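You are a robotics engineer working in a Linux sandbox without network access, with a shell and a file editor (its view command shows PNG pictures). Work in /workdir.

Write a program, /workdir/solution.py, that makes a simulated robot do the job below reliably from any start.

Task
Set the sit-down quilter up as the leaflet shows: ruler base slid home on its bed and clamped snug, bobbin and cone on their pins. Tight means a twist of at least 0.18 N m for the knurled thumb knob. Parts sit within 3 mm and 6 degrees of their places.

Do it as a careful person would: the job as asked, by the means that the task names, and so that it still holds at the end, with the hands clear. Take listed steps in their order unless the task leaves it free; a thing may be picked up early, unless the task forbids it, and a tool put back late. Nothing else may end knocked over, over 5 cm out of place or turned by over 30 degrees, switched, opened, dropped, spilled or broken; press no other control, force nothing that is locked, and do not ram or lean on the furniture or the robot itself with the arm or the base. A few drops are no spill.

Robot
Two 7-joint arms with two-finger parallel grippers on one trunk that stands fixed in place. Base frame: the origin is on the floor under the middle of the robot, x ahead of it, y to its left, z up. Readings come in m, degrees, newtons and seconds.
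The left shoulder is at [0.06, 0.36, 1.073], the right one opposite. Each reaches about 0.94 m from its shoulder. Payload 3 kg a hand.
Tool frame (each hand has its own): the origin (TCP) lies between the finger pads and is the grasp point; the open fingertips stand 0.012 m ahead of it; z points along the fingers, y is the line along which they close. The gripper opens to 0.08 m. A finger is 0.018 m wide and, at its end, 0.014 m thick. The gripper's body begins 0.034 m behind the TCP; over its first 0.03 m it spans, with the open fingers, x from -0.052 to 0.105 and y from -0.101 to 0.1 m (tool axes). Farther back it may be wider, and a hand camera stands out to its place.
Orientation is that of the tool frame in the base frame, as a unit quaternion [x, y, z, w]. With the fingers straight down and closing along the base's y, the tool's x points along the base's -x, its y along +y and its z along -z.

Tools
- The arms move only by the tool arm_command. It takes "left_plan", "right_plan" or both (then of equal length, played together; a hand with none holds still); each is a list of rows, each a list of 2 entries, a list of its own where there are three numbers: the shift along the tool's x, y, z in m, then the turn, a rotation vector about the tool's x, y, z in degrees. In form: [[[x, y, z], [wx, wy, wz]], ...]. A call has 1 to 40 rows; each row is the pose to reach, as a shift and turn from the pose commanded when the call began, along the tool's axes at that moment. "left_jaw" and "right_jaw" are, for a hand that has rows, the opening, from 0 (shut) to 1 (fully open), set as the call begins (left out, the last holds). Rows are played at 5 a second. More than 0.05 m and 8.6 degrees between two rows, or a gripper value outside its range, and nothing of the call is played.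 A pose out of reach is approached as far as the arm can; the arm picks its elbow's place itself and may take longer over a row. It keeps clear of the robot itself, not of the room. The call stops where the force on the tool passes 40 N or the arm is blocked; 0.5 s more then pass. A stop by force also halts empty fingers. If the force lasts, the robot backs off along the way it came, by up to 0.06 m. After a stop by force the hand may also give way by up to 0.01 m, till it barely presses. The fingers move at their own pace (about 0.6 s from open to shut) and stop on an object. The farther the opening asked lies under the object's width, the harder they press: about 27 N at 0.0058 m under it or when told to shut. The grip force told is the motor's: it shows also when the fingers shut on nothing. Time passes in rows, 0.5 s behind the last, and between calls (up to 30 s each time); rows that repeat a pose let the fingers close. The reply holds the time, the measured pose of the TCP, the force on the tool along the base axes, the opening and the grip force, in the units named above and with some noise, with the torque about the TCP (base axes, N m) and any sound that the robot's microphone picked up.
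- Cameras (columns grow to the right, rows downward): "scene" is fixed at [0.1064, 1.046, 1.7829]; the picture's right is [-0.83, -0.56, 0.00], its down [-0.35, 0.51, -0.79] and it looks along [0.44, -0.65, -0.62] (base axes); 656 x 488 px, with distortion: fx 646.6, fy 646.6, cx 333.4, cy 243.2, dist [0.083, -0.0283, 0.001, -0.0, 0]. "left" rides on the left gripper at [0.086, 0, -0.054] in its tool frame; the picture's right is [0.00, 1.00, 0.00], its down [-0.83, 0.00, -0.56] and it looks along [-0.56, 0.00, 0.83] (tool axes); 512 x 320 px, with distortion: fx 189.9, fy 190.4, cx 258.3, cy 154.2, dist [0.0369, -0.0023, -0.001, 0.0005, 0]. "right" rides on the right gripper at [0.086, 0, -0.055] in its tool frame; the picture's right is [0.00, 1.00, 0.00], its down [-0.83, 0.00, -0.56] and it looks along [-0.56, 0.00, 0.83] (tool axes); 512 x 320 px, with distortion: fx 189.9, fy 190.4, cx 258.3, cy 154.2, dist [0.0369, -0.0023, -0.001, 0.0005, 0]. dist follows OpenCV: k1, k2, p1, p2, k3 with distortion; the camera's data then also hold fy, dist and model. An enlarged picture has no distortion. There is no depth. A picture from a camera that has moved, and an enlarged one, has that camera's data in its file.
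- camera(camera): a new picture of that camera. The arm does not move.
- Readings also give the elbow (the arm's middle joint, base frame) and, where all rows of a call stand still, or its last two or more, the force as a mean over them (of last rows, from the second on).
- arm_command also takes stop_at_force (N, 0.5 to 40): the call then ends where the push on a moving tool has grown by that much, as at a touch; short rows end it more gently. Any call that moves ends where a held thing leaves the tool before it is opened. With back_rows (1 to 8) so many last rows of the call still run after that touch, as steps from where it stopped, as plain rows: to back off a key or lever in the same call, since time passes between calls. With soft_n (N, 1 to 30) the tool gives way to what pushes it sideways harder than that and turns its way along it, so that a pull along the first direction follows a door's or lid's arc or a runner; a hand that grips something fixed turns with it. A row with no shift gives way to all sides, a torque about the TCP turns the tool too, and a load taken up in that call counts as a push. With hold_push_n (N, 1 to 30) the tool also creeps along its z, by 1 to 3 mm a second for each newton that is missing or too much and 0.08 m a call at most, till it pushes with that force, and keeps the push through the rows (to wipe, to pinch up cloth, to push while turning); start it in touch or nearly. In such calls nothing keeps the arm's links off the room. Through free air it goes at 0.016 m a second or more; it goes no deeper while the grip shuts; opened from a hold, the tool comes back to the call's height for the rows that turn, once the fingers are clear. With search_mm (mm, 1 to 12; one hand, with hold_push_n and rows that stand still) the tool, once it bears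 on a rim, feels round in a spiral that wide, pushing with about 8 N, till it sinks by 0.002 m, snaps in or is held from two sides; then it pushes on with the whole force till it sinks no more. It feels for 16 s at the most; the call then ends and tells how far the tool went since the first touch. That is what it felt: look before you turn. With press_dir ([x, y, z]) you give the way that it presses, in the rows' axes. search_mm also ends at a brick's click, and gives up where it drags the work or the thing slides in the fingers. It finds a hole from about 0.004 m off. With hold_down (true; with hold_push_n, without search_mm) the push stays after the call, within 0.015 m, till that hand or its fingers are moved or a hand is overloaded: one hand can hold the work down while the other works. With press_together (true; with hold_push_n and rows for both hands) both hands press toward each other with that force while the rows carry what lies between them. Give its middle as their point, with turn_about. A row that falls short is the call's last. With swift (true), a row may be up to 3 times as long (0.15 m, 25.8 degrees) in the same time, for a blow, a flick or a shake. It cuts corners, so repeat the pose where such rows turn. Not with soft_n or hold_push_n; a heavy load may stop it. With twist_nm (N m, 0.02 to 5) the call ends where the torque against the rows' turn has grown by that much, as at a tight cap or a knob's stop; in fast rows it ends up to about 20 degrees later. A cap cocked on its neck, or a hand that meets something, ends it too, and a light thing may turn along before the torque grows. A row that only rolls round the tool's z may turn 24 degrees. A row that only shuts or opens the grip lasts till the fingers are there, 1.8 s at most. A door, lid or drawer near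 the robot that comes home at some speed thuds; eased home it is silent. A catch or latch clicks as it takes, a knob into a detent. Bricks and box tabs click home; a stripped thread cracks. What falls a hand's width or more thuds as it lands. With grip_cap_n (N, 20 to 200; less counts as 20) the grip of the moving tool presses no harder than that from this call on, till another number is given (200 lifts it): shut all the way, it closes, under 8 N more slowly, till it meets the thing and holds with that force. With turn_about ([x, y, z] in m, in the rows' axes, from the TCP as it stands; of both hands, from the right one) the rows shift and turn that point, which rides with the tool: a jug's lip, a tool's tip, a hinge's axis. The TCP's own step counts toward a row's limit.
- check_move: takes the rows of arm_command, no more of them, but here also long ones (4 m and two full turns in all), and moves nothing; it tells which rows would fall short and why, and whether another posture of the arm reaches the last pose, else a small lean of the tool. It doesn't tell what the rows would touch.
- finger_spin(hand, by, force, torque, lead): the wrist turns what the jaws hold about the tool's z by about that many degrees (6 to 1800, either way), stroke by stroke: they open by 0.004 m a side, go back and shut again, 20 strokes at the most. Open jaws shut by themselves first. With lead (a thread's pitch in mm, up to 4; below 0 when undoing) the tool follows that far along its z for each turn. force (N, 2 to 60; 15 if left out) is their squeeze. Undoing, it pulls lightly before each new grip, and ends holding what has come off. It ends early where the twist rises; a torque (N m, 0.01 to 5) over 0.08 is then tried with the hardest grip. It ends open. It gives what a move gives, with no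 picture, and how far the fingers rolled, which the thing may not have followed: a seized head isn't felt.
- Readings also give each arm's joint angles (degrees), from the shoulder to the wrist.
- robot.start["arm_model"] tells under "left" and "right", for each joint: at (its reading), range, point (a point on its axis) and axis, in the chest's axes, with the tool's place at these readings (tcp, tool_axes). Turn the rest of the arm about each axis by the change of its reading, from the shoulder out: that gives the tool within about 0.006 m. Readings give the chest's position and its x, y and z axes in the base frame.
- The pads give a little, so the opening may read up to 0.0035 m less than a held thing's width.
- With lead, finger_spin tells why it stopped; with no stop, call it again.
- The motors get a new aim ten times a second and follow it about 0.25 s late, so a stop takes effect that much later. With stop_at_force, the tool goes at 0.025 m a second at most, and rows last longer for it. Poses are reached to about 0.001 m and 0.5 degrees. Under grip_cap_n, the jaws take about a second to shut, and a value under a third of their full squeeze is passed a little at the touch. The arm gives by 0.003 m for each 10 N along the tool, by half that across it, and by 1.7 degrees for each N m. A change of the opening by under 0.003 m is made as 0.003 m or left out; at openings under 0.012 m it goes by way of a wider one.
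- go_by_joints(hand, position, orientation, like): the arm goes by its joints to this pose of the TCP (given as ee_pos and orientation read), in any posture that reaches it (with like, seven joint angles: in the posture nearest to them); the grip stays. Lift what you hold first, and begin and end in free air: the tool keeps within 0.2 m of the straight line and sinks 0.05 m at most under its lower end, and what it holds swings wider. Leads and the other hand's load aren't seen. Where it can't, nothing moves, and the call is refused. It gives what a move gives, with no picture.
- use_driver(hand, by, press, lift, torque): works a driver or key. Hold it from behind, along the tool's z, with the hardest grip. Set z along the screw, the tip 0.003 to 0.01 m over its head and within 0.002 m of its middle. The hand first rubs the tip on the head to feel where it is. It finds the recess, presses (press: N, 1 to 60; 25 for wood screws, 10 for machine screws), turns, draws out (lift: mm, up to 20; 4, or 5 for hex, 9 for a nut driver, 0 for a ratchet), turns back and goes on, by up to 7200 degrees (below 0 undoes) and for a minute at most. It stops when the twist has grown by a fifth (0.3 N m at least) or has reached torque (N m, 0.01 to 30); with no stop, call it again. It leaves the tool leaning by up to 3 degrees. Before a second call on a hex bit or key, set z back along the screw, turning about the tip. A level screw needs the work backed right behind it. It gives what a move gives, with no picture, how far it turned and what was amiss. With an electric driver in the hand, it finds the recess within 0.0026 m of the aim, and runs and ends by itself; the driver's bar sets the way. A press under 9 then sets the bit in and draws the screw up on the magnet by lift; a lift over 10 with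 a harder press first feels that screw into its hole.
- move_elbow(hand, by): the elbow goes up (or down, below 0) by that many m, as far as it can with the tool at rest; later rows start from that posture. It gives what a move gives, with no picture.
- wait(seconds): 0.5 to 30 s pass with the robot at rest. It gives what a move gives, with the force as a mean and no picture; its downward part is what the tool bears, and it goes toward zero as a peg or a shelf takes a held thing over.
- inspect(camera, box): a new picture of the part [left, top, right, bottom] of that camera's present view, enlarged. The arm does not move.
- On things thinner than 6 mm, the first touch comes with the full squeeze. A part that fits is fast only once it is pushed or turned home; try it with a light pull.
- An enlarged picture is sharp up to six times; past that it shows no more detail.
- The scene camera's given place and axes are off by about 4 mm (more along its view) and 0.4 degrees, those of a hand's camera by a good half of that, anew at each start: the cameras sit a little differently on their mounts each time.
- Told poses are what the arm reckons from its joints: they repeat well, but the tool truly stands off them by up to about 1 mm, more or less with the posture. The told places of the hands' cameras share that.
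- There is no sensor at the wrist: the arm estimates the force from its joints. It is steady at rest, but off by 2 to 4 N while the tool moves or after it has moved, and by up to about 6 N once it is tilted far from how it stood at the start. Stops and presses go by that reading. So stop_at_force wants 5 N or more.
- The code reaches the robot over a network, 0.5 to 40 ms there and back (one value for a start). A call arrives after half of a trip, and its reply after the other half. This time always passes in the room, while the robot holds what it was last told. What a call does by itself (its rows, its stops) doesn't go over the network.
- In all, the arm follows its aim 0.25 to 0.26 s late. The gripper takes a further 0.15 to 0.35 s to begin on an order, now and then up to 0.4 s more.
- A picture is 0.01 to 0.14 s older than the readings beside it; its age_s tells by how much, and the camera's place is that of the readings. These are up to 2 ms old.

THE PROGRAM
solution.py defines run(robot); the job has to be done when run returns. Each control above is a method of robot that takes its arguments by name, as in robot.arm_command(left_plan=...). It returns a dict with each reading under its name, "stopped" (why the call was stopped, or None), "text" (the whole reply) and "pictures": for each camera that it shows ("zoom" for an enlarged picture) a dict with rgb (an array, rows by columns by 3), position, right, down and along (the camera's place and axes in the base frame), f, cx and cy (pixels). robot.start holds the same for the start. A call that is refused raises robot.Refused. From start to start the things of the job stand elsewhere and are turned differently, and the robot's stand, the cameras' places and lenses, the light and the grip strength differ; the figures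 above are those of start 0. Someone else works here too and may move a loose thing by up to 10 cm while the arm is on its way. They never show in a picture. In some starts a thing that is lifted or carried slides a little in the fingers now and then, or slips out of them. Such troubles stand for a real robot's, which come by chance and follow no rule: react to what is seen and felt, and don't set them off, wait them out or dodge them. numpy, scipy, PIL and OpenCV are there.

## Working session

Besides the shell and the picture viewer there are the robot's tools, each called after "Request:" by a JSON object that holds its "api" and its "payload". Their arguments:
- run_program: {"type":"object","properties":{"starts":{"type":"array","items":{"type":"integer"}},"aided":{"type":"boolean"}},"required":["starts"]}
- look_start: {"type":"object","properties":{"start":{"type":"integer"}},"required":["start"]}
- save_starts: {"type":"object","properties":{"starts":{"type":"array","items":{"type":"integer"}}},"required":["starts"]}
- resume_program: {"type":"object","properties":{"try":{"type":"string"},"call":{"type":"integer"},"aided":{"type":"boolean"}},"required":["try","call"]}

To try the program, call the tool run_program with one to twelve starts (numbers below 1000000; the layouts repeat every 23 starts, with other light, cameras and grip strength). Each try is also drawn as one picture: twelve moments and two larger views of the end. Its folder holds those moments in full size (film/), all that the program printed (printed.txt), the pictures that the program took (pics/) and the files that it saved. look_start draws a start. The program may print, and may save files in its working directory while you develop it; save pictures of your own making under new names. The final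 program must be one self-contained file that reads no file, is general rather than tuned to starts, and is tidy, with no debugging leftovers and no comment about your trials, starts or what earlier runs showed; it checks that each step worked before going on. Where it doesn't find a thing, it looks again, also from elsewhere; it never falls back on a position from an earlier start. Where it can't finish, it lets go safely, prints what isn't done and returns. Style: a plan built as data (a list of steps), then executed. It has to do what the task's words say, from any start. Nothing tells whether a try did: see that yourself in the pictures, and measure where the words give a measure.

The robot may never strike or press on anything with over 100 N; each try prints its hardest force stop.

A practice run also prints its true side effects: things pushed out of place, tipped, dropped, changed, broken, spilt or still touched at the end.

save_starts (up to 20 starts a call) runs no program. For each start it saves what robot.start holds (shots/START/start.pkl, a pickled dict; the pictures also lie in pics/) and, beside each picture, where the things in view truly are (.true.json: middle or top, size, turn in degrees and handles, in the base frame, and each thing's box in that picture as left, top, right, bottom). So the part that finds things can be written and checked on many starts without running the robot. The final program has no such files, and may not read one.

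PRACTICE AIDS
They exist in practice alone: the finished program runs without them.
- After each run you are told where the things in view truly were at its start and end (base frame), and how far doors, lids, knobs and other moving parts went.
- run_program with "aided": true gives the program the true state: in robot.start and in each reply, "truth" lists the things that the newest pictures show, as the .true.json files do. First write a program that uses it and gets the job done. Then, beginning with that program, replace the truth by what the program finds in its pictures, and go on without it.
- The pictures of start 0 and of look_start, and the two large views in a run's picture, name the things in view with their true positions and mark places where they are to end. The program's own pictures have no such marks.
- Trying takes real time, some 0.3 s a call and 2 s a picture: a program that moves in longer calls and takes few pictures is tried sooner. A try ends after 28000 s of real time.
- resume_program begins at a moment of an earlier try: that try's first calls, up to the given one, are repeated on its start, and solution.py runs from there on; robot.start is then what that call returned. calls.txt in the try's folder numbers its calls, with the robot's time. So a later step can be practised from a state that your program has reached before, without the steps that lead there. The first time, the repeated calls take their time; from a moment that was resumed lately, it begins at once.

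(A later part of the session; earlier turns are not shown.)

```bash
cd /workdir/dev; cat a_geom.py b_kin.py c_vis.py
```

```text
"""Set up the sit-down quilter: ruler base, clamp jaw, washer, knob, bobbin, cone."""
import heapq
import itertools

import cv2
import numpy as np
from scipy import ndimage
from scipy.spatial.transform import Rotation

# ---------------------------------------------------------------- geometry

X, Y, Z = np.eye(3)
inv = np.linalg.inv
norm = np.linalg.norm


def vec(*values):
    return np.array(values, float)


def unit(v):
    v = np.asarray(v, float)
    return v / norm(v, axis=-1, keepdims=True)


def frame(rotation=np.eye(3), origin=(0, 0, 0)):
    pose = np.eye(4)
    pose[:3, :3], pose[:3, 3] = rotation, origin
    return pose


def shift(x=0.0, y=0.0, z=0.0):
    return frame(origin=(x, y, z))


def turn(axis, degrees):
    return frame(Rotation.from_rotvec(np.asarray(axis, float) * degrees, degrees=True).as_matrix())


def on_plane(x, y, z, yaw=0.0):
    return shift(x, y, z) @ turn(Z, yaw)


def aimed(origin, z_axis, x_hint):
    """The frame at origin with the given z axis and its x axis toward x_hint."""
    z_axis = unit(z_axis)
    x_axis = unit(x_hint - z_axis * (z_axis @ x_hint))
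    return frame(np.c_[x_axis, np.cross(z_axis, x_axis), z_axis], origin)


def moved(pose, by):
    """The pose shifted along the base axes."""
    return frame(pose[:3, :3], pose[:3, 3] + by)


def apply(pose, points):
    return np.asarray(points, float) @ pose[:3, :3].T + pose[:3, 3]


def yaw_of(pose):
    return np.degrees(np.arctan2(pose[1, 0], pose[0, 0]))


def wrap(degrees):
    return (degrees + 180.0) % 360.0 - 180.0


def angle_between(a, b):
    return np.degrees(np.arccos(np.clip(unit(a) @ unit(b), -1, 1)))


def rotation_to(a, b):
    """Rotation vector (degrees, in a's axes) that takes pose a to pose b."""
    return Rotation.from_matrix(a[:3, :3].T @ b[:3, :3]).as_rotvec(degrees=True)


def apart(a, b):
    return norm(a[:3, 3] - b[:3, 3]), norm(rotation_to(a, b))


def between(a, b, step, degrees):
    """Poses on the straight way from a to b, without a."""
    way, spin = b[:3, 3] - a[:3, 3], rotation_to(a, b)
    count = int(max(1, np.ceil(norm(way) / step), np.ceil(norm(spin) / degrees)))
    return [moved(a @ turn(spin, i / count), way * i / count) for i in range(1, count + 1)]


def swept(a, b, points, long_way):
    """Poses that pass through the points while they turn about the vertical and lean over from a to b."""
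    x, y, z, w = Rotation.from_matrix(b[:3, :3] @ a[:3, :3].T).as_quat()
    yaw = wrap(2 * np.degrees(np.arctan2(z, w)))
    yaw -= 360 * np.sign(yaw) * long_way
    lean = rotation_to(a, turn(Z, -yaw) @ b)
    lengths = np.r_[0, np.cumsum(norm(np.diff(points, axis=0), axis=1) + 1e-9)]
    shares = np.linspace(0, 1, int(max(lengths[-1] / 0.05, np.hypot(yaw, norm(lean)) / 15)) + 2)
    return [frame((turn(Z, k * yaw) @ a @ turn(lean, k))[:3, :3],
                  [np.interp(k * lengths[-1], lengths, axis) for axis in np.transpose(points)]) for k in shares]


# ---------------------------------------------------------------- arm model

UPPER_ARM, ELBOW_OFFSET, FOREARM, WRIST_OFFSET, WRIST_TO_TCP = 0.316, 0.0825, 0.384, 0.088, 0.207
LINKS = [(0, 0, 0), (0, 0, -90), (0, UPPER_ARM, 90), (ELBOW_OFFSET, 0, 90),
         (-ELBOW_OFFSET, FOREARM, -90), (0, 0, 90), (WRIST_OFFSET, WRIST_TO_TCP, 90)]
LINK_FRAMES = [turn(X, twist) @ shift(a, 0, d) for a, d, twist in LINKS]
JOINT_SIGN = vec(1, 1, 1, -1, 1, -1, 1)
JOINT_ZERO = vec(0, 0, 0, 0, 0, 180, 180)
# Balls that cover the links: link, centre in its frame, radius.
ARM_BALLS = np.array(
    [(1, 0, -0.12, 0, 0.062), (1, 0, -0.18, 0, 0.06), (2, 0, 0, -0.08, 0.06),
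     (2, 0.08, 0.05, 0, 0.06), (3, 0, 0, 0.055, 0.06), (3, -0.08, 0.07, 0, 0.06),
     (4, 0, 0, -0.24, 0.058), (4, 0, 0.04, -0.18, 0.052), (4, 0, 0.08, -0.13, 0.036),
     (4, 0, 0.09, -0.08, 0.036), (4, 0, 0.082, 0, 0.052), (4, 0, 0.04, 0, 0.054),
     (5, 0, 0, 0.005, 0.052), (5, 0.045, 0, 0, 0.05), (5, 0.088, 0.04, 0, 0.048),
     (5, 0.088, 0, 0, 0.048), (5, 0.088, -0.035, 0, 0.046)])


def hand_balls(opening):
    """Balls (centre in the tool frame, radius) that cover a hand."""
    balls = [(0, y, z, r) for y in np.linspace(-0.082, 0.082, 11)
             for z, r in ((-0.053, 0.021), (-0.069, 0.021), (-0.085, 0.021))]
    balls += [(0, 0, -0.115, 0.034), (0, 0, -0.14, 0.045)]
    balls += [(-0.04, y, z, 0.0135) for y in (-0.006, 0.006) for z in (-0.052, -0.072)]
    balls += [(0.0905, 0, -0.061, 0.021), (0.065, 0, -0.075, 0.011), (0.048, 0, -0.084, 0.011),
              (0.03, 0, -0.093, 0.011)]
    for side in (-1, 1):
        y = opening / 2
        balls += [(0, side * 0.045, -0.125, 0.03), (0, side * 0.07, -0.12, 0.022), (0, side * 0.09, -0.11, 0.012)]
        balls += [(x, side * (y + 0.007), z, 0.0068) for x in (-0.003, 0.003) for z in (0.0052, -0.003)]
        balls += [(0, side * (y + 0.012), -0.015, 0.009), (0, side * (y + 0.016), -0.028, 0.011)]
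    return np.array(balls)


class Kinematics:
    """One arm. The left one is worked out as the mirror image of the right one."""

    def __init__(self, start, side):
        model = start["arm_model"][side]
        self.outward = 1 if side == "left" else -1
        self.mirror = np.diag([1.0, -self.outward, 1.0, 1.0])
        chest = frame(np.transpose(start["chest axes"]), start["chest position"])
        self.shoulder = chest @ shift(*model["point"][0])
        self.low, self.high = np.array(model["range"]).T

    def frames(self, joints):
        """Link frames (n, 7, 4, 4), unmirrored and from the shoulder, for joint readings (n, 7)."""
        angles = np.radians(np.atleast_2d(joints) * JOINT_SIGN + JOINT_ZERO)
        spin = np.tile(np.eye(4), angles.shape + (1, 1))
        spin[..., 0, 0] = spin[..., 1, 1] = np.cos(angles)
        spin[..., 1, 0] = np.sin(angles)
        spin[..., 0, 1] = -spin[..., 1, 0]
        chain = itertools.accumulate((LINK_FRAMES[i] @ spin[:, i] for i in range(7)), np.matmul)
        return np.stack(list(chain), 1)

    def tool(self, joints):
        return self.shoulder @ self.mirror @ self.frames(joints)[:, 6] @ self.mirror

    def local(self, pose):
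        return self.mirror @ inv(self.shoulder) @ pose @ self.mirror

    def balls(self, joints):
        """Centres (n, k, 3) of the arm's balls in the base frame."""
        links = (self.shoulder @ self.mirror @ self.frames(joints))[:, ARM_BALLS[:, 0].astype(int)]
        return np.einsum("nkij,kj->nki", links[..., :3, :3], ARM_BALLS[:, 1:4]) + links[..., :3, 3]

    def margin(self, joints):
        """Degrees left to the nearest joint limit or to the stretched elbow."""
        joints = np.atleast_2d(joints)
        return np.minimum(np.minimum(joints - self.low, self.high - joints).min(1), joints[:, 3] - 27)

    def solutions(self, pose, step=6.0):
        """All postures that reach the pose, for a sweep of the last joint."""
        goal = self.local(pose)
        last = np.arange(self.low[6] + step / 2, self.high[6], step)
        angle = np.radians(last + JOINT_ZERO[6])[:, None]
        x6 = np.cos(angle) * goal[:3, 0] - np.sin(angle) * goal[:3, 1]
        z6 = np.cross(x6, -goal[:3, 2])
        wrist = goal[:3, 3] - WRIST_TO_TCP * goal[:3, 2] - WRIST_OFFSET * x6
        reach, line = norm(wrist, axis=1), unit(wrist)
        upper, lower = np.hypot(UPPER_ARM, ELBOW_OFFSET), np.hypot(FOREARM, ELBOW_OFFSET)
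        flat = line - z6 * np.sum(line * z6, 1)[:, None]
        found = []
        with np.errstate(invalid="ignore"):
            at_elbow = np.arccos((upper ** 2 + lower ** 2 - reach ** 2) / (2 * upper * lower))
            bend = np.pi - at_elbow + np.arctan(ELBOW_OFFSET / UPPER_ARM) + np.arctan(ELBOW_OFFSET / FOREARM)
            lean = (np.arccos((lower ** 2 + reach ** 2 - upper ** 2) / (2 * lower * reach))
                    + np.arctan(ELBOW_OFFSET / FOREARM))
            swing = np.arccos(np.cos(lean) / norm(flat, axis=1))[:, None]
            for way, back in itertools.product((1, -1), (1, -1)):
                z5 = np.cos(swing) * unit(flat) + way * np.sin(swing) * np.cross(z6, unit(flat))
                y3 = unit(np.cross(line, z5))
                z3 = np.cos(bend)[:, None] * z5 - np.sin(bend)[:, None] * np.cross(y3, z5)
                q1 = np.arctan2(back * z3[:, 1], back * z3[:, 0])
                y1 = np.c_[-np.sin(q1), np.cos(q1), 0 * q1]
                raw = np.c_[q1, back * np.arccos(z3[:, 2]), signed(y1, y3, z3), -bend,
                            signed(y3, -z6, z5), signed(np.cross(z5, z6), x6, z6), angle]
                joints = (np.degrees(raw) - JOINT_ZERO) * JOINT_SIGN
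                found.append((joints - self.low) % 360 + self.low)
            found = np.vstack(found)
            return found[self.margin(found) > 0]

    def follow(self, joints, poses):
        """Postures (n, steps, 7) that n starting postures pass when the tool follows the poses."""
        joints = np.array(np.atleast_2d(joints), float)
        passed = []
        for pose in poses:
            goal = self.local(pose)
            for _ in range(3):
                links = self.frames(joints)
                axes, tip = links[:, :, :3, 2], links[:, 6]
                slide = np.cross(axes, tip[:, None, :3, 3] - links[:, :, :3, 3])
                jacobian = np.concatenate([slide, 0.3 * axes], 2) * JOINT_SIGN[:, None]
                spin = 0.5 * np.cross(tip[:, :3, :3], goal[:3, :3], axis=-2).sum(-1)
                error = np.c_[goal[:3, 3] - tip[:, :3, 3], 0.3 * spin]
                square = jacobian.transpose(0, 2, 1) @ jacobian + 1e-4 * np.eye(6)
                joints += np.degrees(jacobian @ np.linalg.solve(square, error[..., None]))[..., 0]
            passed.append(joints.copy())
        return np.stack(passed, 1)


def signed(a, b, axis):
    return np.arctan2(np.sum(np.cross(a, b) * axis, -1), np.sum(a * b, -1))


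# ---------------------------------------------------------------- shapes

class Block:
    """A box, or with corner = its half width a cylinder: for clearances and lines of sight."""

    def __init__(self, low, high, corner=0.0, pose=np.eye(4)):
        low, high = np.minimum(low, high), np.maximum(low, high)
        self.pose, self.half, self.corner = pose @ shift(*(low + high) / 2), (high - low) / 2, corner
        up = np.abs(self.pose[2, :3])
        extent = up @ (self.half - (corner, corner, 0)) + corner * norm(up[:2])
        self.bottom, self.top = self.pose[2, 3] - extent, self.pose[2, 3] + extent

    def at(self, pose):
        return Block(-self.half, self.half, self.corner, pose @ self.pose)

    def distance(self, points):
        over = np.abs(apply(inv(self.pose), points)) - self.half
        flat = over[..., :2] + self.corner
        side = norm(np.maximum(flat, 0), axis=-1) + np.minimum(flat.max(-1), 0) - self.corner
        both = np.stack([side, over[..., 2]], -1)
        return norm(np.maximum(both, 0), axis=-1) + np.minimum(both.max(-1), 0)

    def hides(self, eye, points):
        start = apply(inv(self.pose), eye)
        way = apply(inv(self.pose), points) - start + 1e-12
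        a, b = (-self.half - start) / way, (self.half - start) / way
        enter, leave = np.minimum(a, b).max(-1), np.maximum(a, b).min(-1)
        return (np.minimum(leave, 1) - np.maximum(enter, 0)) * norm(way, axis=-1) > 0.0002


def post(radius, bottom, top, pose=np.eye(4)):
    return Block((-radius, -radius, bottom), (radius, radius, top), radius, pose)


def prism(corners, bottom, top):
    """A solid between two rings of points; the corners go counter-clockwise."""
    return np.array([[(x, y, z) for x, y in corners] for z in (bottom, top)])


def round_solid(radius, bottom, top, top_radius=None, at=(0, 0)):
    angles = np.linspace(0, 2 * np.pi, 48, endpoint=False)
    ring = np.c_[np.cos(angles), np.sin(angles)]
    return np.array([np.c_[ring * r + at, np.full(48, z)]
                     for r, z in ((radius, bottom), (top_radius or radius, top))])


def rounded(corners, radii):
    """The outline with its right-angled corners rounded off."""
    corners, outline = np.array(corners, float), []
    for i, radius in enumerate(np.broadcast_to(radii, len(corners))):
        back, on = unit(corners[i - 1] - corners[i]), unit(corners[(i + 1) % len(corners)] - corners[i])
        angles = np.linspace(0, np.pi / 2, 7 if radius else 1)
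        outline += [corners[i] + radius * (back * (1 - np.sin(a)) + on * (1 - np.cos(a))) for a in angles]
    return outline


def rectangle(x0, y0, x1, y1):
    return [(x0, y0), (x1, y0), (x1, y1), (x0, y1)]


# ---------------------------------------------------------------- pictures

class View:
    """An undistorted picture with the pose of its camera."""

    def __init__(self, picture, pose, hiders=()):
        self.rgb = np.asarray(picture["rgb"], np.float32)
        self.f, self.centre = picture["f"], vec(picture["cx"], picture["cy"])
        self.pose, self.eye, self.hiders = pose, pose[:3, 3], list(hiders)
        self.size = vec(*self.rgb.shape[1::-1])
        self.cache = {}

    def depth(self, points):
        return (points - self.eye) @ self.pose[:3, 2]

    def project(self, points):
        local = (points - self.eye) @ self.pose[:3, :3]
        return self.f * local[..., :2] / np.maximum(local[..., 2:], 1e-3) + self.centre

    def rays(self, pixels):
        flat = (np.asarray(pixels, float) - self.centre) / self.f
        return np.concatenate([flat, np.ones(flat.shape[:-1] + (1,))], -1) @ self.pose[:3, :3].T

    def at_height(self, pixels, z):
        rays = self.rays(pixels)
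        return self.eye + rays * (z - self.eye[2]) / np.minimum(rays[..., 2:], -1e-3)

    def shows(self, points, hiders=(), border=3):
        pixels = self.project(points)
        seen = np.all((pixels > border) & (pixels < self.size - 1 - border), -1)
        for block in self.hiders + list(hiders):
            seen &= ~block.hides(self.eye, points)
        return seen

    def layer(self, tint, blur):
        """The picture, or one tint of it, smoothed."""
        key = tint, round(max(blur, 0.7), 1)
        if key not in self.cache:
            smooth = cv2.GaussianBlur(self.rgb, (0, 0), key[1])
            self.cache[key] = smooth if tint is None else tint(*np.moveaxis(smooth + 6, -1, 0))
        return self.cache[key]

    def sample(self, tint, blur, pixels):
        pixels = np.asarray(pixels, np.float32)
        return cv2.remap(self.layer(tint, blur), pixels[..., 0], pixels[..., 1], cv2.INTER_LINEAR,
                         borderMode=cv2.BORDER_REPLICATE)


def dark(r, g, b):
    return -0.3 * np.log(r + g + b)


def bright(r, g, b):
    return -dark(r, g, b)


def cream(r, g, b):
    return 4 * (1.6 * g - 0.6 * r - b) / (r + g + b) + 0.5 * bright(r, g, b)


def blue(r, g, b):
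    return (b - r) / (r + g + b)


def unblue(r, g, b):
    return dark(r, g, b) - blue(r, g, b)


def yellow(r, g, b):
    return (3 * g - r - 2 * b) / (r + g + b) / 2


def brassy(r, g, b):
    return (r - b) / (r + g + b)


def purple(r, g, b):
    return (r + b - 2 * g) / (r + g + b)


class Outline:
    """The silhouette of some solids. The tint is stronger within it; None is any contrast."""

    def __init__(self, solids, tint, hiders=(), keep=None):
        self.solids, self.tint, self.hiders, self.keep = solids, tint, hiders, keep

    def edges(self, pose, view, spacing):
        """Points of the outline (the thing's frame) and its outward normals in the picture."""
        eye = apply(inv(pose), view.eye)
        mask = np.zeros(view.rgb.shape[:2], np.uint8)
        starts, ends = [], []
        for low, high in self.solids:
            low_next, high_next = np.roll(low, -1, 0), np.roll(high, -1, 0)
            up = np.cross(low, low_next).sum(0)
            side = np.sum(np.cross(low_next - low, high - low) * (eye - low), 1) > 0
            for a, b, contour in ((low, low_next, side != (up @ (eye - low[0]) < 0)),
                                  (high, high_next, side != (up @ (eye - high[0]) > 0)),
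                                  (low, high, side != np.roll(side, 1))):
                starts.append(a[contour])
                ends.append(b[contour])
            for face in [low, high, *np.stack([low, low_next, high_next, high], 1)]:
                corners = np.clip(view.project(apply(pose, face)), -4000, 4000)
                cv2.fillPoly(mask, [np.round(corners * 8).astype(np.int32)], 1, shift=3)
        points, normals = sample_lines(np.vstack(starts), np.vstack(ends), pose, view, spacing)
        pixels = view.project(apply(pose, points))
        ahead, behind = (ndimage.map_coordinates(mask, (pixels + way * normals).T[::-1], order=0).astype(int)
                         for way in (2, -2))
        keep = (ahead != behind) & (self.keep(points) if self.keep else True)
        return points[keep], (normals * (behind - ahead)[:, None])[keep]


class Lines:
    """Straight edges, each as its two ends and a direction that leads away from the tint."""

    def __init__(self, lines, tint, hiders=()):
        self.lines, self.tint, self.hiders = np.array(lines, float), tint, hiders

    def edges(self, pose, view, spacing):
        found = []
        for start, end, outward in self.lines:
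            points, normals = sample_lines(start[None], end[None], pose, view, spacing)
            away = view.project(apply(pose, points + 1e-4 * outward)) - view.project(apply(pose, points))
            found.append((points, normals * np.sign(np.sum(away * normals, 1))[:, None]))
        return tuple(np.vstack(part) for part in zip(*found))


def sample_lines(starts, ends, pose, view, spacing):
    way = view.project(apply(pose, ends)) - view.project(apply(pose, starts)) + 1e-9
    total = np.r_[0, np.cumsum(np.minimum(norm(way, axis=1), 1500))]
    along = np.interp(np.arange(spacing / 2, total[-1], spacing), total, np.arange(len(total)))
    line = along.astype(int)
    points = starts[line] + (ends - starts)[line] * (along - line)[:, None]
    return points, unit(way[line])[:, ::-1] * (1, -1)


def visible_edges(feature, pose, view, spacing, hiders):
    points, normals = feature.edges(pose, view, spacing)
    seen = view.shows(apply(pose, points), [block.at(pose) for block in feature.hiders] + list(hiders))
    return points[seen], normals[seen]


def find_edges(view, tint, pixels, normals, reach):
    """For each point, how far along its normal an edge lies (pixels), and how clear it is (0 to 1)."""
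    step = max(reach / 8, 0.5)
    offsets = np.arange(-round(reach / step) - 2, round(reach / step) + 3) * step
    across = normals[:, None, ::-1] * (1, -1) * max(1.5, step)
    line = pixels[:, None] + offsets[:, None] * normals[:, None]
    colour = sum(view.sample(None, step, line + k * across) for k in (-1, 0, 1)) / 3
    contrast = norm(colour[:, 2:] - colour[:, :-2], axis=-1) / (colour[:, 1:-1].mean(-1) + 40) / 4
    slope = contrast
    if tint is not None:
        strength = sum(view.sample(tint, step, line + k * across) for k in (-1, 0, 1)) / 3
        slope = np.maximum(strength[:, :-2] - strength[:, 2:], 0)
    peak = (slope[:, 1:-1] >= slope[:, :-2]) & (slope[:, 1:-1] >= slope[:, 2:])
    best = np.argmax(peak * slope[:, 1:-1] * np.exp(-0.7 * (offsets[2:-2] / reach) ** 2), 1) + 1
    rows = np.arange(len(pixels))
    clear = np.clip(peak[rows, best - 1] * slope[rows, best] / (0.02 * min(step, 1)), 0, 1)
    if step <= 0.5:
        near = np.clip(best[:, None] + np.arange(-2, 3), 1, slope.shape[1] - 2)
        best, slope = near[rows, np.argmax(contrast[rows[:, None], near], 1)], contrast
    before, at, after = (slope[rows, best + k] for k in (-1, 0, 1))
    fraction = np.clip(0.5 * (after - before) / np.maximum(2 * at - before - after, 1e-9), -0.5, 0.5)
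    return offsets[best + 1] + fraction * step, clear


def fit(features, pose, views, freedom, reach=0.004, hiders=(), about=None):
    """Refines a pose on the edges in the views.

    freedom is how far it may be off: three lengths and three angles, along and about the axes of a frame
    (upright at the pose if none is given). Returns the pose and the share of its outline that is borne out.
    """
    prior = 1 / np.maximum(np.r_[freedom[:3], np.radians(freedom[3:])], 1e-7) ** 2
    first = carrier = shift(*pose[:3, 3]) if about is None else about
    seat, share = inv(first) @ pose, 0.0
    for scale in (1, 1, 0.6, 0.35, 0.2, 0, 0):
        slopes, errors, weights, widths = [], [], [], []
        for view, feature in itertools.product(views, features):
            points, normals = visible_edges(feature, pose, view, 4, hiders)
            if not len(points):
                continue
            world = apply(pose, points)
            width = max(2.5, scale * reach * view.f / np.median(view.depth(world)))
            pixels = view.project(world)
            error, clear = find_edges(view, feature.tint, pixels, normals, width)
            local = np.c_[normals, -np.sum(normals * (pixels - view.centre), 1) / view.f]
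            pull = (local * view.f / view.depth(world)[:, None]) @ view.pose[:3, :3].T @ carrier[:3, :3]
            slopes.append(np.c_[pull, np.cross(apply(seat, points), pull)])
            errors.append(error)
            weights.append(clear)
            widths.append(np.full(len(error), width))
        if sum(map(len, errors)) < 12:
            return first @ seat, 0.0
        slopes, errors, weights, widths = map(np.concatenate, (slopes, errors, weights, widths))
        off = np.r_[apply(inv(first), carrier[:3, 3]), np.radians(rotation_to(first, carrier))]
        change = np.zeros(6)
        for tolerance in (1.0, 0.5, 0.3, 0.25):
            weight = weights / (1 + ((errors - slopes @ change) / (tolerance * widths)) ** 2) ** 2 / widths ** 2
            change = np.linalg.solve(slopes.T * weight @ slopes + np.diag(prior),
                                     slopes.T @ (weight * errors) - prior * off)
        carrier = carrier @ shift(*change[:3]) @ turn(change[3:], np.degrees(1))
        pose = carrier @ seat
        share = np.mean(weights * (np.abs(errors - slopes @ change) < 1.3))
    return pose, share


def level(length, height=0.0, yaw=0.0, lean=0.0):
    """The freedom of a thing that stands on something."""
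    return vec(length, length, height, lean, lean, yaw)


def scan(features, views, rests, offsets, width, hiders=()):
    """The best of the rest poses shifted by any of the offsets, as (score, pose)."""
    best = 0.0, rests[0]
    for rest in rests:
        total, count = np.zeros(len(offsets)), 0
        for view, feature in itertools.product(views, features):
            span = width * view.f / norm(rests[0][:3, 3] - view.eye)
            points, normals = feature.edges(rest, view, 1.5 * span)
            world = apply(rest, points)
            seen = np.ones(len(points), bool)
            for block in [block.at(rest) for block in feature.hiders] + list(hiders):
                seen &= ~block.hides(view.eye, world)
            if not seen.any():
                continue
            pixels = view.project(world[seen] + offsets[:, None])
            inner, outer = (view.sample(feature.tint, span / 2, pixels + way * normals[seen])
                            for way in (-span, span))
            step = norm(inner - outer, axis=-1) / 600 if feature.tint is None else inner - outer
            inside = np.all((pixels > 0) & (pixels < view.size), -1)
            total, count = total + (np.tanh(step / 0.06) * inside).sum(1), count + seen.sum()
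        if count and total.max() / count > best[0]:
            best = total.max() / count, moved(rest, offsets[total.argmax()])
    return best


def grid(*ranges):
    """All combinations of (first, last, step) along x, y and z."""
    return np.array(list(itertools.product(*(np.arange(a, b + 1e-9, step) for a, b, step in ranges))))


def camera_pose(picture):
    return frame(Rotation.from_matrix(np.c_[picture["right"], picture["down"], picture["along"]]).as_matrix(),
                 picture["position"])
```

```bash
cd /workdir/dev; cat d_model.py e_move.py
```

```text
# ---------------------------------------------------------------- what the things look like

TABLE = 0.74

# The machine: origin on the table under the middle of the bed's free end, x to the back, y off that end.
BED_TOP, BED_HALF = 0.14, 0.04
BOBBIN_SEAT, CONE_SEAT = vec(-0.1545, -0.269, 0.033), vec(-0.149, -0.354, 0.0215)
BOBBIN_PIN_LENGTH, CONE_PIN_LENGTH = 0.015, 0.06
BED = Block((-BED_HALF, -0.28, 0.089), (BED_HALF, 0, BED_TOP))
UPPER_WORKS = [Block((-0.046, -0.378, 0), (0.046, -0.272, 0.28)),
               Block((-0.033, -0.395, 0.235), (0.033, -0.09, 0.32)),
               Block((-0.036, -0.1, 0.21), (0.036, -0.025, 0.32)),
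               Block((-0.05, -0.15, 0.26), (0, -0.115, 0.3)),
               Block((-0.009, -0.08, 0.155), (0.009, -0.05, 0.21))]
FOOT_PLATES = [(-0.06, -0.396, 0.06, -0.09), (-0.209, -0.396, -0.06, -0.232)]
PINS = [post(0.009, -0.015, BOBBIN_PIN_LENGTH, shift(*BOBBIN_SEAT)), post(0.007, 0, CONE_PIN_LENGTH, shift(*CONE_SEAT))]
MACHINE_BLOCKS = [BED, *UPPER_WORKS] + [Block((*p[:2], 0), (*p[2:], 0.018)) for p in FOOT_PLATES]
FOOT = Outline([prism(rounded(rectangle(*p), 0.004), 0, 0.017) for p in FOOT_PLATES], dark, [BED, *UPPER_WORKS])
NEEDLE_PLATE = Outline([prism([(-0.0284, -0.0886), (0.0284, -0.0886), (0.0284, -0.0388), (0.0242, -0.0346),
                               (-0.0242, -0.0346), (-0.0284, -0.0388)], BED_TOP, BED_TOP + 0.0058)], dark, UPPER_WORKS)
CONE_PIN = Outline([round_solid(0.0298, -0.004, 0, at=CONE_SEAT[:2]) + CONE_SEAT[2] * Z,
                    round_solid(0.006, 0, 0.055, at=CONE_SEAT[:2]) + CONE_SEAT[2] * Z], None)

TABLE_FRONT, TABLE_END = -0.265, 0.45
TABLE_EDGE = Lines([[(TABLE_FRONT, -0.3, 0), (TABLE_FRONT, 0.42, 0), -X]], bright)
TABLE_TOP = Block((TABLE_FRONT, -1.5, -0.04), (0.4, TABLE_END, 0))
TABLE_FRAME = Block((TABLE_FRONT + 0.03, -1.5, -0.14), (0.4, TABLE_END, -0.04))
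LEAFLET = Block((0, -0.12, 0), (0.2, 0.45, 0.34), 0, shift(0.118) @ turn(Y, 28))
REGULATOR = [Block((-0.01, -1.3, 0), (0.4, -0.6, 0.07)), Block((-0.22, -1.3, 0), (0, -0.6, 0.014))]

# The ruler base: origin on the plate's underside at the end of its slot, with the machine's axes when it is on.
PLATE, SLOT_HALF = 0.006, 0.029
FRONT, BACK, OPEN_END, SHUT_END = -0.075, 0.105, -0.14, 0.09
STUD, GUIDE = vec(-0.0808, -0.0552, -0.068), vec(-0.065, -0.0372, -0.068)
BRACKET = [Block((0.04, -0.086, 0), (0.058, 0.002, -0.004)), Block((0.04, -0.086, 0), (0.045, 0.002, -0.062)),
           Block((0.04, -0.075, 0), (0.045, -0.022, -0.082)), Block((0.028, -0.112, -0.052), (0.046, -0.08, -0.062))]
RODS = Block(STUD + (0, -0.007, -0.007), (0.04, GUIDE[1] + 0.004, STUD[2] + 0.007))
PLATE_RIM = rounded([(FRONT, OPEN_END), (-0.0345, OPEN_END), (-SLOT_HALF, -0.1275), (-SLOT_HALF, 0), (SLOT_HALF, 0),
                     (SLOT_HALF, -0.1275), (0.0345, OPEN_END), (BACK, OPEN_END), (BACK, SHUT_END), (FRONT, SHUT_END)],
                    [0.016, 0, 0, 0, 0, 0, 0, 0.016, 0.016, 0.016])
PLATE_UNDERSIDE = Outline([prism(PLATE_RIM, 0, 0.0003)], cream, [RODS, *BRACKET])
PLATE_TOP = Outline([prism(PLATE_RIM, 0, PLATE)], cream, keep=lambda points: points[:, 2] > PLATE - 1e-4)
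PLATE_BLOCKS = [Block((FRONT, OPEN_END, 0), (BACK, SHUT_END, PLATE))]


def rod(tip, radius, start, end, end_radius=None):
    """A round solid along x, from start to end behind a rod's tip."""
    return round_solid(radius, start, end, end_radius)[..., [2, 0, 1]] + tip


ROD_ENDS = [Outline([rod(STUD, 0.0029, 0, 0.0015, 0.0034), rod(STUD, 0.004, 0.003, 0.04), rod(STUD, 0.0061, 0.04, 0.05),
                     rod(GUIDE, 0.0017, 0, 0.002, 0.003), rod(GUIDE, 0.003, 0.002, 0.04)], None, PLATE_BLOCKS,
                    lambda points: points[:, 0] < -0.034),
            Outline([rod(STUD, 0.0029, 0, 0.0001), rod(GUIDE, 0.0017, 0, 0.0001)], None, PLATE_BLOCKS)]


def discs(spots, z, tint, hiders=()):
    return Outline([round_solid(r, z - 0.0001, z + 0.0001, at=(x, y)) for x, y, r in spots], tint, hiders)


class Part:
    """A loose thing.

    Its features are outlines to look for, its blocks the room it takes and its rests the ways it can
    stand on a flat support. Its twins are poses with the same outline, which only its marks tell apart.
    """

    def __init__(self, name, features, blocks, rests, middle, radius, marks=(), twins=(), turned=True, sure=0.55):
        self.name, self.features, self.blocks, self.rests = name, features, blocks, rests
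        self.middle, self.radius, self.marks, self.twins = vec(*middle), radius, list(marks), list(twins)
        self.turned, self.sure = turned, sure
        self.corners = np.vstack([apply(block.pose, list(itertools.product(
            *(np.linspace(-half, half, int(half / 0.02) + 2) for half in block.half)))) for block in blocks])

    def centre(self, pose):
        return apply(pose, self.middle)


def all_round(rest, last=360, step=10):
    return [turn(Z, yaw) @ rest for yaw in range(0, last, step)]


BASE = Part("ruler base", [PLATE_UNDERSIDE], PLATE_BLOCKS + BRACKET + [RODS],
            all_round(shift(-0.015, -0.025, PLATE) @ turn(X, 180), step=8), (0.015, -0.025, 0), 0.14, turned=False)

# The jaw: origin in the middle of the face marked OUT, y toward its top.
JAW_THICK, JAW_HOLES = 0.01, [(0.002, -0.025, 0.0045), (-0.016, -0.025, 0.0036)]
JAW_FLIP = shift(z=-JAW_THICK) @ turn(Y, 180)
JAW_CORE = Block((-0.026, -0.038, -0.0095), (0.026, 0.038, -0.0005))
JAW = Part("clamp jaw", [Outline([prism(rectangle(-0.026, -0.038, 0.026, 0.038), -JAW_THICK, 0)], blue)],
           [Block((-0.026, -0.038, -JAW_THICK), (0.026, 0.038, 0))], all_round(shift(z=JAW_THICK), 180),
           (0, 0, -0.005), 0.04, [discs(JAW_HOLES, z, unblue, [JAW_CORE]) for z in (0, -JAW_THICK)],
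           [turn(Z, 180), JAW_FLIP, JAW_FLIP @ turn(Z, 180)], turned=False)

# The turned parts: origin in the middle of the face that they stand on.
WASHER_THICK, KNOB_HEAD, KNOB_LENGTH, BOBBIN_HEIGHT = 0.0049, 0.0202, 0.048, 0.011
WASHER = Part("washer", [Outline([round_solid(0.0109, 0, WASHER_THICK)], yellow)], [post(0.0109, 0, WASHER_THICK)],
              [np.eye(4)], (0, 0, 0.0025), 0.011)
KNOB = Part("knob", [Outline([round_solid(0.0137, 0, KNOB_HEAD), round_solid(0.0075, KNOB_HEAD, KNOB_LENGTH)], None),
                     discs([(0, 0, 0.00415)], KNOB_LENGTH, dark, [post(0.006, 0, KNOB_LENGTH - 0.0005)])],
            [post(0.014, 0, KNOB_HEAD), post(0.008, 0, KNOB_LENGTH)], [np.eye(4)], (0, 0, 0.02), 0.022, sure=0.45)
BOBBIN = Part("bobbin", [Outline([round_solid(0.0125, 0, BOBBIN_HEIGHT)], brassy)], [post(0.0125, 0, BOBBIN_HEIGHT)],
              [np.eye(4)], (0, 0, 0.0055), 0.013)
CONE = Part("cone", [Outline([round_solid(0.0235, 0.0088, 0.0868, 0.019)], purple)],
            [post(0.0245, 0, 0.05), post(0.0215, 0, 0.087), post(0.011, 0, 0.1)], [np.eye(4)], (0, 0, 0.048), 0.035)

# The board that the clamp's parts are laid out on, the jaw and the washer on risers.
BOARD_TOP, RISER_TOP = 0.008, 0.016
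BOARD = Part("parts board", [Outline([prism(rectangle(-0.09, -0.04, 0.09, 0.04), 0, BOARD_TOP)], brassy)],
             [Block((-0.09, -0.04, 0), (0.09, 0.04, BOARD_TOP))], all_round(np.eye(4), 180), (0, 0, 0.004), 0.08,
             turned=False, sure=0.28)
RISERS = [Block((-0.07, -0.036, 0), (0.07, 0.036, RISER_TOP)), Block((-0.02, -0.004, 0), (0.02, 0.004, 0.0215))]
LOOSE = [BASE, JAW, WASHER, KNOB, BOBBIN, CONE]


# ---------------------------------------------------------------- moving

NOMINAL_MOUNT = aimed((0.0856, 0, -0.0547), vec(-0.5624, 0, 0.8269), Y)
PADS = Lines([line for s in (-1, 1) for line in (
    [(0.0087, s * 0.04932, -0.0041), (0.0087, s * 0.04932, 0.0059), (0, s, 0)],
    [(0.006, s * 0.04782, -0.0059), (-0.008, s * 0.04782, -0.0059), (0, s, 0)],
    [(0.0077, s * 0.041, 0.0103), (0.0077, s * 0.0475, 0.0103), (0, 0, 1)],
    [(-0.0089, s * 0.042, -0.0052), (-0.0089, s * 0.0475, -0.0052), (0, 0, -1)])], dark)
CAMERA = Block((0.02, -0.022, -0.1), (0.112, 0.022, -0.04))
WIDE_OPEN = 0.08


class Trouble(Exception):
    """A step did not work out."""


class Room:
    """The blocks that the arms must keep clear of, by the name of their thing."""

    def __init__(self):
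        self.things = {"stand": [Block((-0.3, -0.6, 0), (0.21, 0.6, TABLE))]
                       + [post(0.09, TABLE, 0.9, shift(0.05, y)) for y in (-0.36, 0.36)],
                       "table": [Block((0.45, -2, TABLE - 0.04), (1.3, 2, TABLE))]}
        self.table_front, self.detours = None, []

    def blocks(self, skip=(), above=0.0):
        return [block for name, blocks in self.things.items() if name not in skip
                for block in blocks if block.top > above]

    def clearance(self, centres, radii, skip=(), above=0.0):
        """The least distance of balls (..., k, 3) from the things."""
        least = np.full(centres.shape[:-2], 1.0)
        low, high = (end(centres.reshape(-1, 3), 0) for end in (np.min, np.max))
        for block in self.blocks(skip, above):
            if block.distance((low + high) / 2) - norm(high - low) / 2 < 0.1:
                least = np.minimum(least, (block.distance(centres) - radii).min(-1))
        return least

    def hand_room(self, poses, opening, skip=(), floor=0.0, near=()):
        """A hand's clearance; its fingers may come close to a floor of the given height and to the things named near."""
        balls = hand_balls(opening)
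        body, fingers = balls[balls[:, 2] < -0.03], balls[balls[:, 2] >= -0.03]
        least = np.minimum(self.clearance(placed(poses, body), body[:, 3], skip),
                           self.clearance(placed(poses, fingers), fingers[:, 3], skip + near, floor + 0.001))
        corners = np.array([(x, y, 0.012) for x in (-0.009, 0.009) for y in (-opening / 2 - 0.014, opening / 2 + 0.014)])
        return np.where(placed(poses, corners)[..., 2].min(-1) > floor, least, -1)

    def ways(self, a, b, opening, load, skip):
        """The lowest clear ways for a hand with a load, one for each sense of turning, as lists of poses."""
        def room(poses):
            return min(self.hand_room(poses, opening, skip).min(), self.clearance(placed(poses, load), 0, skip).min())

        needed = min(0.02, 0.85 * room([a, b]) - 0.001)
        tracks = [[vec(*point[:2], max(a[2, 3], b[2, 3]) + rise) for point in (a[:3, 3], *detour, b[:3, 3])]
                  for detour in [[]] + self.detours + [detour[::-1] for detour in self.detours]
                  for rise in (0, 0.025, 0.05, 0.09, 0.14, 0.22, 0.32)]
        tracks.sort(key=lambda points: norm(np.diff(points, axis=0), axis=1).sum() + 3 * points[0][2])
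        for long_way in (False, True):
            for points in tracks:
                across = swept(a, b, points, long_way)
                way = [a, *between(a, across[0], 0.06, 90)[:-1], *across, *between(across[-1], b, 0.06, 90)]
                if room(way[1::3]) >= needed and room(along(way)) >= needed:
                    yield way
                    break

    def supports(self, spot, skip):
        """The heights of the low, flat tops at or near a spot."""
        return sorted({round(block.top, 4) for block in self.blocks(skip, TABLE - 0.001)
                       if block.top < TABLE + 0.02 and block.distance(vec(*spot[:2], block.top)) < 0.015})


def along(path):
    """The poses of a path, and two more between each pair of them."""
    return [path[0]] + [moved(a @ turn(rotation_to(a, b), k), k * (b[:3, 3] - a[:3, 3]))
                        for a, b in zip(path, path[1:]) for k in (1 / 3, 2 / 3, 1)]


def placed(poses, balls):
    """The centres (..., k, 3) of balls that ride on each of the poses."""
    poses = np.asarray(poses)
    return np.einsum("...ij,kj->...ki", poses[..., :3, :3], balls[:, :3]) + poses[..., None, :3, 3]


class Hand:
    """One arm with its gripper and camera."""

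    def __init__(self, robot, side, room, readings):
        self.robot, self.side, self.room, self.readings = robot, side, room, readings
        self.kin = Kinematics(robot.start, side)
        self.lens = robot.start["pictures"][side]
        self.mount = NOMINAL_MOUNT
        self.bias = (camera_pose(self.lens) @ inv(NOMINAL_MOUNT))[:3, 3] - self.pose[:3, 3]
        self.aim = self.pose
        self.part, self.seat, self.width = None, None, None
        self.other = None
        self.random = np.random.default_rng(0)

    # Readings

    def read(self, name):
        return np.array(self.readings[f"{self.side}_{name}"], float)

    @property
    def pose(self):
        return frame(Rotation.from_quat(self.read("orientation")).as_matrix(), self.read("ee_pos"))

    @property
    def joints(self):
        return self.read("joint angles")

    @property
    def gap(self):
        return float(self.read("finger_gap"))

    @property
    def load(self):
        """The pose of the part that the hand holds."""
        return self.pose @ self.seat

    def call(self, control, **arguments):
        try:
            reply = getattr(self.robot, control)(**arguments)
        except self.robot.Refused as refusal:
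            raise Trouble(f"{control} was refused: {refusal}") from refusal
        self.readings.update(reply)
        return reply

    # Looking

    def look(self, point, radius):
        """An enlarged view of the surroundings of a point."""
        local = apply(inv(self.pose @ self.mount), point)
        middle = self.lens["f"] * local[:2] / max(local[2], 0.02) + (self.lens["cx"], self.lens["cy"])
        size = vec(*self.lens["rgb"].shape[1::-1])
        half = np.clip(self.lens["f"] * radius / max(local[2], 0.02) / size[1], 1 / 12, 0.499) * size
        middle = np.clip(middle, half, size - 1 - half)
        return self.picture(np.r_[middle - half, middle + half])

    def picture(self, box):
        picture = self.call("inspect", camera=self.side, box=[int(round(edge)) for edge in box])["pictures"]["zoom"]
        tool = moved(camera_pose(picture) @ inv(NOMINAL_MOUNT), -self.bias)
        view = View(picture, tool @ self.mount, [block.at(tool) for block in self.finger_blocks()])
        view.tool = tool
        return view

    def panorama(self):
        """The camera's whole view, and the two halves of what lies ahead of the fingers."""
        wide, high = self.lens["rgb"].shape[1::-1]
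        return [self.picture(vec(*box) * (wide, high, wide, high))
                for box in ((0, 0, 0.998, 0.997), (0.06, 0.06, 0.56, 0.56), (0.45, 0.06, 0.95, 0.56))]

    def finger_blocks(self):
        y = self.gap / 2
        return [Block((-0.05, -0.102, -0.1), (0.021, 0.102, -0.033))] + [
            Block((-wide, s * (y + inner), back), (wide, s * (y + outer), front))
            for s in (-1, 1) for wide, inner, outer, back, front in
            ((0.0098, -0.001, 0.0155, -0.008, 0.0115), (0.0112, 0.005, 0.027, -0.035, -0.006))]

    def calibrate(self):
        """Finds how the camera sits on its mount, from the open fingers' pads."""
        views = [self.look(apply(self.pose, (0, s * 0.046, 0.001)), 0.018) for s in (-1, 1)]
        tool = views[0].tool
        _, seen = scan([PADS], views, [tool], grid(*[(-0.0078, 0.0078, 0.0006)] * 3), 0.0005)
        about_camera = Lines([[*apply(inv(NOMINAL_MOUNT), line[:2]), line[2] @ NOMINAL_MOUNT[:3, :3]]
                              for line in PADS.lines], dark)
        for view in views:
            view.hiders = []
        seen, share = fit([about_camera], seen @ NOMINAL_MOUNT, views, level(0.002, 0.002, 0.1, 0.1), 0.0008)
        if share > 0.6:
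            self.mount = NOMINAL_MOUNT @ inv(seen) @ tool @ NOMINAL_MOUNT
        return share > 0.6

    # Straight moves

    def send(self, poses, opening=None, **options):
        """Plays poses as rows; tells why the call was stopped, if it was."""
        options[f"{self.side}_plan"] = [[apply(inv(self.aim), pose[:3, 3]).tolist(), rotation_to(self.aim, pose).tolist()]
                                        for pose in poses]
        if opening is not None:
            options[f"{self.side}_jaw"] = float(np.clip(opening / WIDE_OPEN, 0, 1))
        stopped = self.call("arm_command", **options)["stopped"]
        distance, degrees = apart(self.pose, poses[-1])
        followed = not stopped and distance < 0.004 and degrees < 2 and not {"hold_push_n", "soft_n"} & set(options)
        self.aim = poses[-1] if followed else self.pose
        return stopped

    def slide(self, *goals, step=0.03, degrees=7.0, rest=2, opening=None, **options):
        """Goes straight through the goals; tells why it stopped short, if it did."""
        poses = [pose for a, b in zip((self.aim,) + goals, goals) for pose in between(a, b, step, degrees)]
        poses += poses[-1:] * rest
        for first in range(0, len(poses), 40):
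            stopped = self.send(poses[first:first + 40], opening if first == 0 else None, **options)
            if stopped:
                return stopped
        return None

    def go(self, *goals, **options):
        """Goes straight through free air to the last goal."""
        stopped = self.slide(*goals, **options)
        if stopped or apart(self.pose, goals[-1])[0] > 0.006:
            raise Trouble(f"the {self.side} hand did not get through ({stopped or 'out of reach'})")

    def settle(self, goal):
        """Takes out what is left between the tool and the goal."""
        for _ in range(3):
            miss = goal[:3, 3] - self.pose[:3, 3]
            if norm(miss) < 0.0006:
                break
            self.send([moved(self.aim, 0.6 * miss)] * 3)
        self.aim = goal

    def fingers(self, opening):
        self.send([self.aim] * 6, opening)

    # Planning

    def body(self, joints):
        """Balls of the arm and a few round the hand, as centres and radii."""
        tool = self.kin.tool(joints)
        rough = np.array([(0, -0.06, -0.06, 0.06), (0, 0.06, -0.06, 0.06), (0.07, 0, -0.06, 0.04), (0, 0, -0.13, 0.06)])
        return np.concatenate([self.kin.balls(joints), placed(tool, rough)], 1), np.r_[ARM_BALLS[:, 4], rough[:, 3]]

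    def arm_room(self, joints, with_other=True):
        """The clearance of the links from the room, of the hand from its shoulder, and between the arms."""
        centres, radii = self.body(joints)
        least = self.room.clearance(centres[:, 3:len(ARM_BALLS)], radii[3:len(ARM_BALLS)])
        own = norm(centres[:, 9:, None] - np.concatenate(
            [centres[:, :2], np.tile(self.kin.shoulder[:3, 3], (len(centres), 1, 1))], 1)[:, None], axis=-1)
        least = np.minimum(least, (own - radii[9:, None] - 0.09).min((1, 2)))
        if with_other:
            others, other_radii = self.other.body(self.other.joints)
            gaps = norm(centres[:, :, None] - others[0], axis=-1) - radii[:, None] - other_radii
            least = np.minimum(least, gaps.min((1, 2)) - 0.03)
        return least

    def rate(self, starts, path, with_other=False):
        """How well (1 is ample, 0 is not at all) the path can be followed from each starting posture."""
        poses = [path[0]] + [pose for a, b in zip(path, path[1:]) for pose in between(a, b, 0.03, 8)]
        passed = self.kin.follow(starts, poses)
        flat = passed.reshape(-1, 7)
        good = np.minimum(self.kin.margin(flat) / 15, self.arm_room(flat, with_other) / 0.03)
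        good = good.reshape(passed.shape[:2]).min(1)
        jump = np.abs(np.diff(passed, axis=1, prepend=passed[:, :1])).max((1, 2))
        missed = norm(self.kin.tool(passed[:, -1])[:, :3, 3] - path[-1][:3, 3], axis=1) > 0.002
        return np.where(missed, -1, np.minimum(np.minimum(good, 2 - jump / 15), 1))

    def posture_for(self, path, with_other=False):
        """The best starting posture for a path, as (rating, joints)."""
        starts = self.kin.solutions(path[0], 4.0)
        if len(starts):
            starts = starts[self.arm_room(starts, with_other) > 0]
        if not len(starts):
            return -1.0, None
        rating = self.rate(starts, path, with_other)
        best = np.argmax(rating - norm(starts - self.joints, axis=1) / 1200)
        return rating[best], starts[best]

    def best_pose(self, options):
        """Of some (pose, cost), the one that leaves most room to hand and arm, or None."""
        rooms = self.room.hand_room([pose for pose, _ in options], self.gap)
        costs = [cost + apart(self.pose, pose)[1] / 1500 for pose, cost in options]
        bounds = np.minimum(rooms / 0.04, 1) - costs - (rooms < 0.012)
        best = 0.2, None
        for index in np.argsort(-bounds)[:24]:
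            if bounds[index] > best[0] + 0.05:
                value = min(bounds[index], self.posture_for([options[index][0]], True)[0] - costs[index])
                best = max(best, (value, options[index][0]), key=lambda choice: choice[0])
        return best[1]

    def free(self, a, b, needed):
        """Whether the straight way in joint space keeps the needed clearance."""
        joints = np.linspace(a, b, int(np.abs(b - a).max() / 3) + 2)
        return all(self.transit_room(joints[first::stride]).min() >= needed
                   for first, stride in ((len(joints) // 2, len(joints)), (0, 5), (0, 1)))

    def transit_room(self, joints):
        tool = self.kin.tool(joints)
        least = np.minimum(self.arm_room(joints), self.room.hand_room(tool, self.gap))
        if self.part:
            load = placed(tool @ self.seat, self.part.corners)
            least = np.minimum(least, self.room.clearance(load, 0))
            x, _, z = load.mean(-2).T
            least = np.min([least, x - self.room.table_front + 0.04, TABLE + 0.5 - z], 0)
        return least

    def raised(self, joints, needed):
        """Postures (with how far they lead) that draw the tool up and toward the robot, clear of everything."""
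        pose, found = self.kin.tool(joints)[0], [(0.0, joints)]
        for back, up in itertools.product((0, 0.06, 0.14), (0.03, 0.08, 0.15, 0.25, 0.35)):
            lifted = self.kin.follow(joints, between(pose, moved(pose, (-back, 0, up)), 0.05, 8))[0, -1]
            if self.kin.margin(lifted)[0] > 3 and self.free(joints, lifted, needed):
                found.append((back + up, lifted))
        return found

    def route(self, goal):
        """Postures that lead clear of everything to the goal posture: directly, or up, across and down."""
        start = self.joints
        needed = min(0.035, 0.85 * self.transit_room(np.array([start, goal])).min() - 0.002)
        if self.free(start, goal, needed):
            return [start, goal]
        pairs = itertools.product(self.raised(start, needed), self.raised(goal, needed))
        for (_, a), (_, b) in sorted(pairs, key=lambda pair: pair[0][0] ** 2 + pair[1][0] ** 2)[:120]:
            if self.free(a, b, needed):
                return [start, a, b, goal]
        return self.roundabout(start, goal, needed)

    def roundabout(self, start, goal, needed):
        """A clear way between two postures, from two random trees grown toward each other."""
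        trees = [[[start]], [[goal]]]
        for turn_number in range(1500):
            spread = 25 + turn_number / 4
            target = np.clip(start + self.random.random() * (goal - start) + spread * self.random.normal(size=7),
                             self.kin.low + 8, self.kin.high - 8)
            grown, facing = trees[turn_number % 2], trees[1 - turn_number % 2]
            branch = min(grown, key=lambda way: norm(way[-1] - target))
            target = branch[-1] + (target - branch[-1]) * min(1, 45 / norm(target - branch[-1]))
            if not self.free(branch[-1], target, needed):
                continue
            grown.append(branch + [target])
            meeting = min(facing, key=lambda way: norm(way[-1] - target))
            if self.free(target, meeting[-1], needed):
                way = (grown[-1] + meeting[::-1])[::1 if turn_number % 2 == 0 else -1]
                short = [way.pop(0)]
                while way:
                    last = next((i for i in range(len(way) - 1, 0, -1) if self.free(short[-1], way[i], needed)), 0)
                    short.append(way[last])
                    way = way[last + 1:]
                return short
        raise Trouble(f"the {self.side} arm finds no clear way")

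    def hop(self, joints):
        pose = self.kin.tool(joints)[0]
        stopped = self.call("go_by_joints", hand=self.side, position=pose[:3, 3].tolist(),
                            orientation=Rotation.from_matrix(pose[:3, :3]).as_quat().tolist(),
                            like=joints.tolist())["stopped"]
        self.aim = pose if not stopped and apart(self.pose, pose)[0] < 0.004 else self.pose
        if stopped:
            raise Trouble(f"the {self.side} arm was stopped on its way ({stopped})")

    def swing(self, goal):
        """Goes by the joints to a posture, in hops that are short enough to keep to the checked way."""
        way = self.route(goal)
        for a, b in zip(way, way[1:]):
            for joints in np.linspace(a, b, int(np.ceil(np.abs(b - a).max() / 40)) + 1)[1:]:
                self.hop(joints)

    def postures_along(self, way, then, before=None):
        """Postures that keep the tool on a way and can then follow a path, or None.

        They begin at the present posture or, to plan ahead, at any from which the path before can be followed.
        """
        def toll(good, weight):
            return weight * (1 - good) ** 2 + 1000 * (good < 0.12)

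        ways, costs = self.joints[None, None], np.zeros(1)
        if before:
            starts = self.kin.solutions(before[0], 4.0)
            ways = np.stack([starts, self.kin.follow(starts, along(before))[:, -1]], 1)
            costs = toll(self.rate(starts, before), 40)
        for pose in way:
            joints = self.kin.solutions(pose, 2.5)
            if not len(joints) or costs.min() > 1000:
                return None
            good = np.minimum(np.minimum(self.kin.margin(joints) / 15, self.arm_room(joints, not before) / 0.03), 1)
            steps = norm(joints[:, None] - ways[:, -1], axis=-1)
            totals = costs + (steps / 30) ** 3 + 1000 * (steps > 75)
            ways = np.concatenate([ways[totals.argmin(1)], joints[:, None]], 1)
            costs = totals.min(1) + toll(good, 10)
        costs += toll(self.rate(ways[:, -1], then), 40)
        return ways[costs.argmin()] if costs.min() < 1000 else None

    def hop_along(self, postures):
        for joints in postures[1:]:
            if np.abs(joints - self.joints).max() > 1:
                self.hop(joints)

    def carry(self, path):
        """Brings what the hand holds to the start of a path, low over the table if the arm can."""
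        for way in self.room.ways(self.aim, path[0], self.gap, apply(self.seat, self.part.corners), ()):
            postures = self.postures_along(way[1:], path)
            if postures is not None:
                self.hop_along(postures)
                return self.go(path[0])
        return self.travel(path)

    def just_ahead(self, path, rating):
        """Whether a short, straight move leads to the path, in a posture that follows it well enough."""
        distance, degrees = apart(self.pose, path[0])
        if distance > 0.2 or degrees > 30:
            return False
        passed = self.kin.follow(self.joints, between(self.pose, path[0], 0.02, 6))[0]
        room = self.transit_room(np.vstack([self.joints, passed]))
        return (room.min() >= min(0.03, 0.85 * min(room[0], room[-1]) - 0.002)
                and self.rate(self.joints, [self.pose] + path, True)[0] >= rating)

    def travel(self, path, opening=None, posture=None):
        """Brings the tool to the start of a path, in the given posture or in one that can follow all of it."""
        if posture is None:
            rating, posture = self.posture_for(path, True)
            if rating <= 0:
                raise Trouble(f"the {self.side} arm cannot reach")
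            if self.just_ahead(path, min(0.7, rating - 0.1)):
                posture = None
        if posture is not None:
            self.swing(posture)
        self.go(path[0], opening=opening)
```

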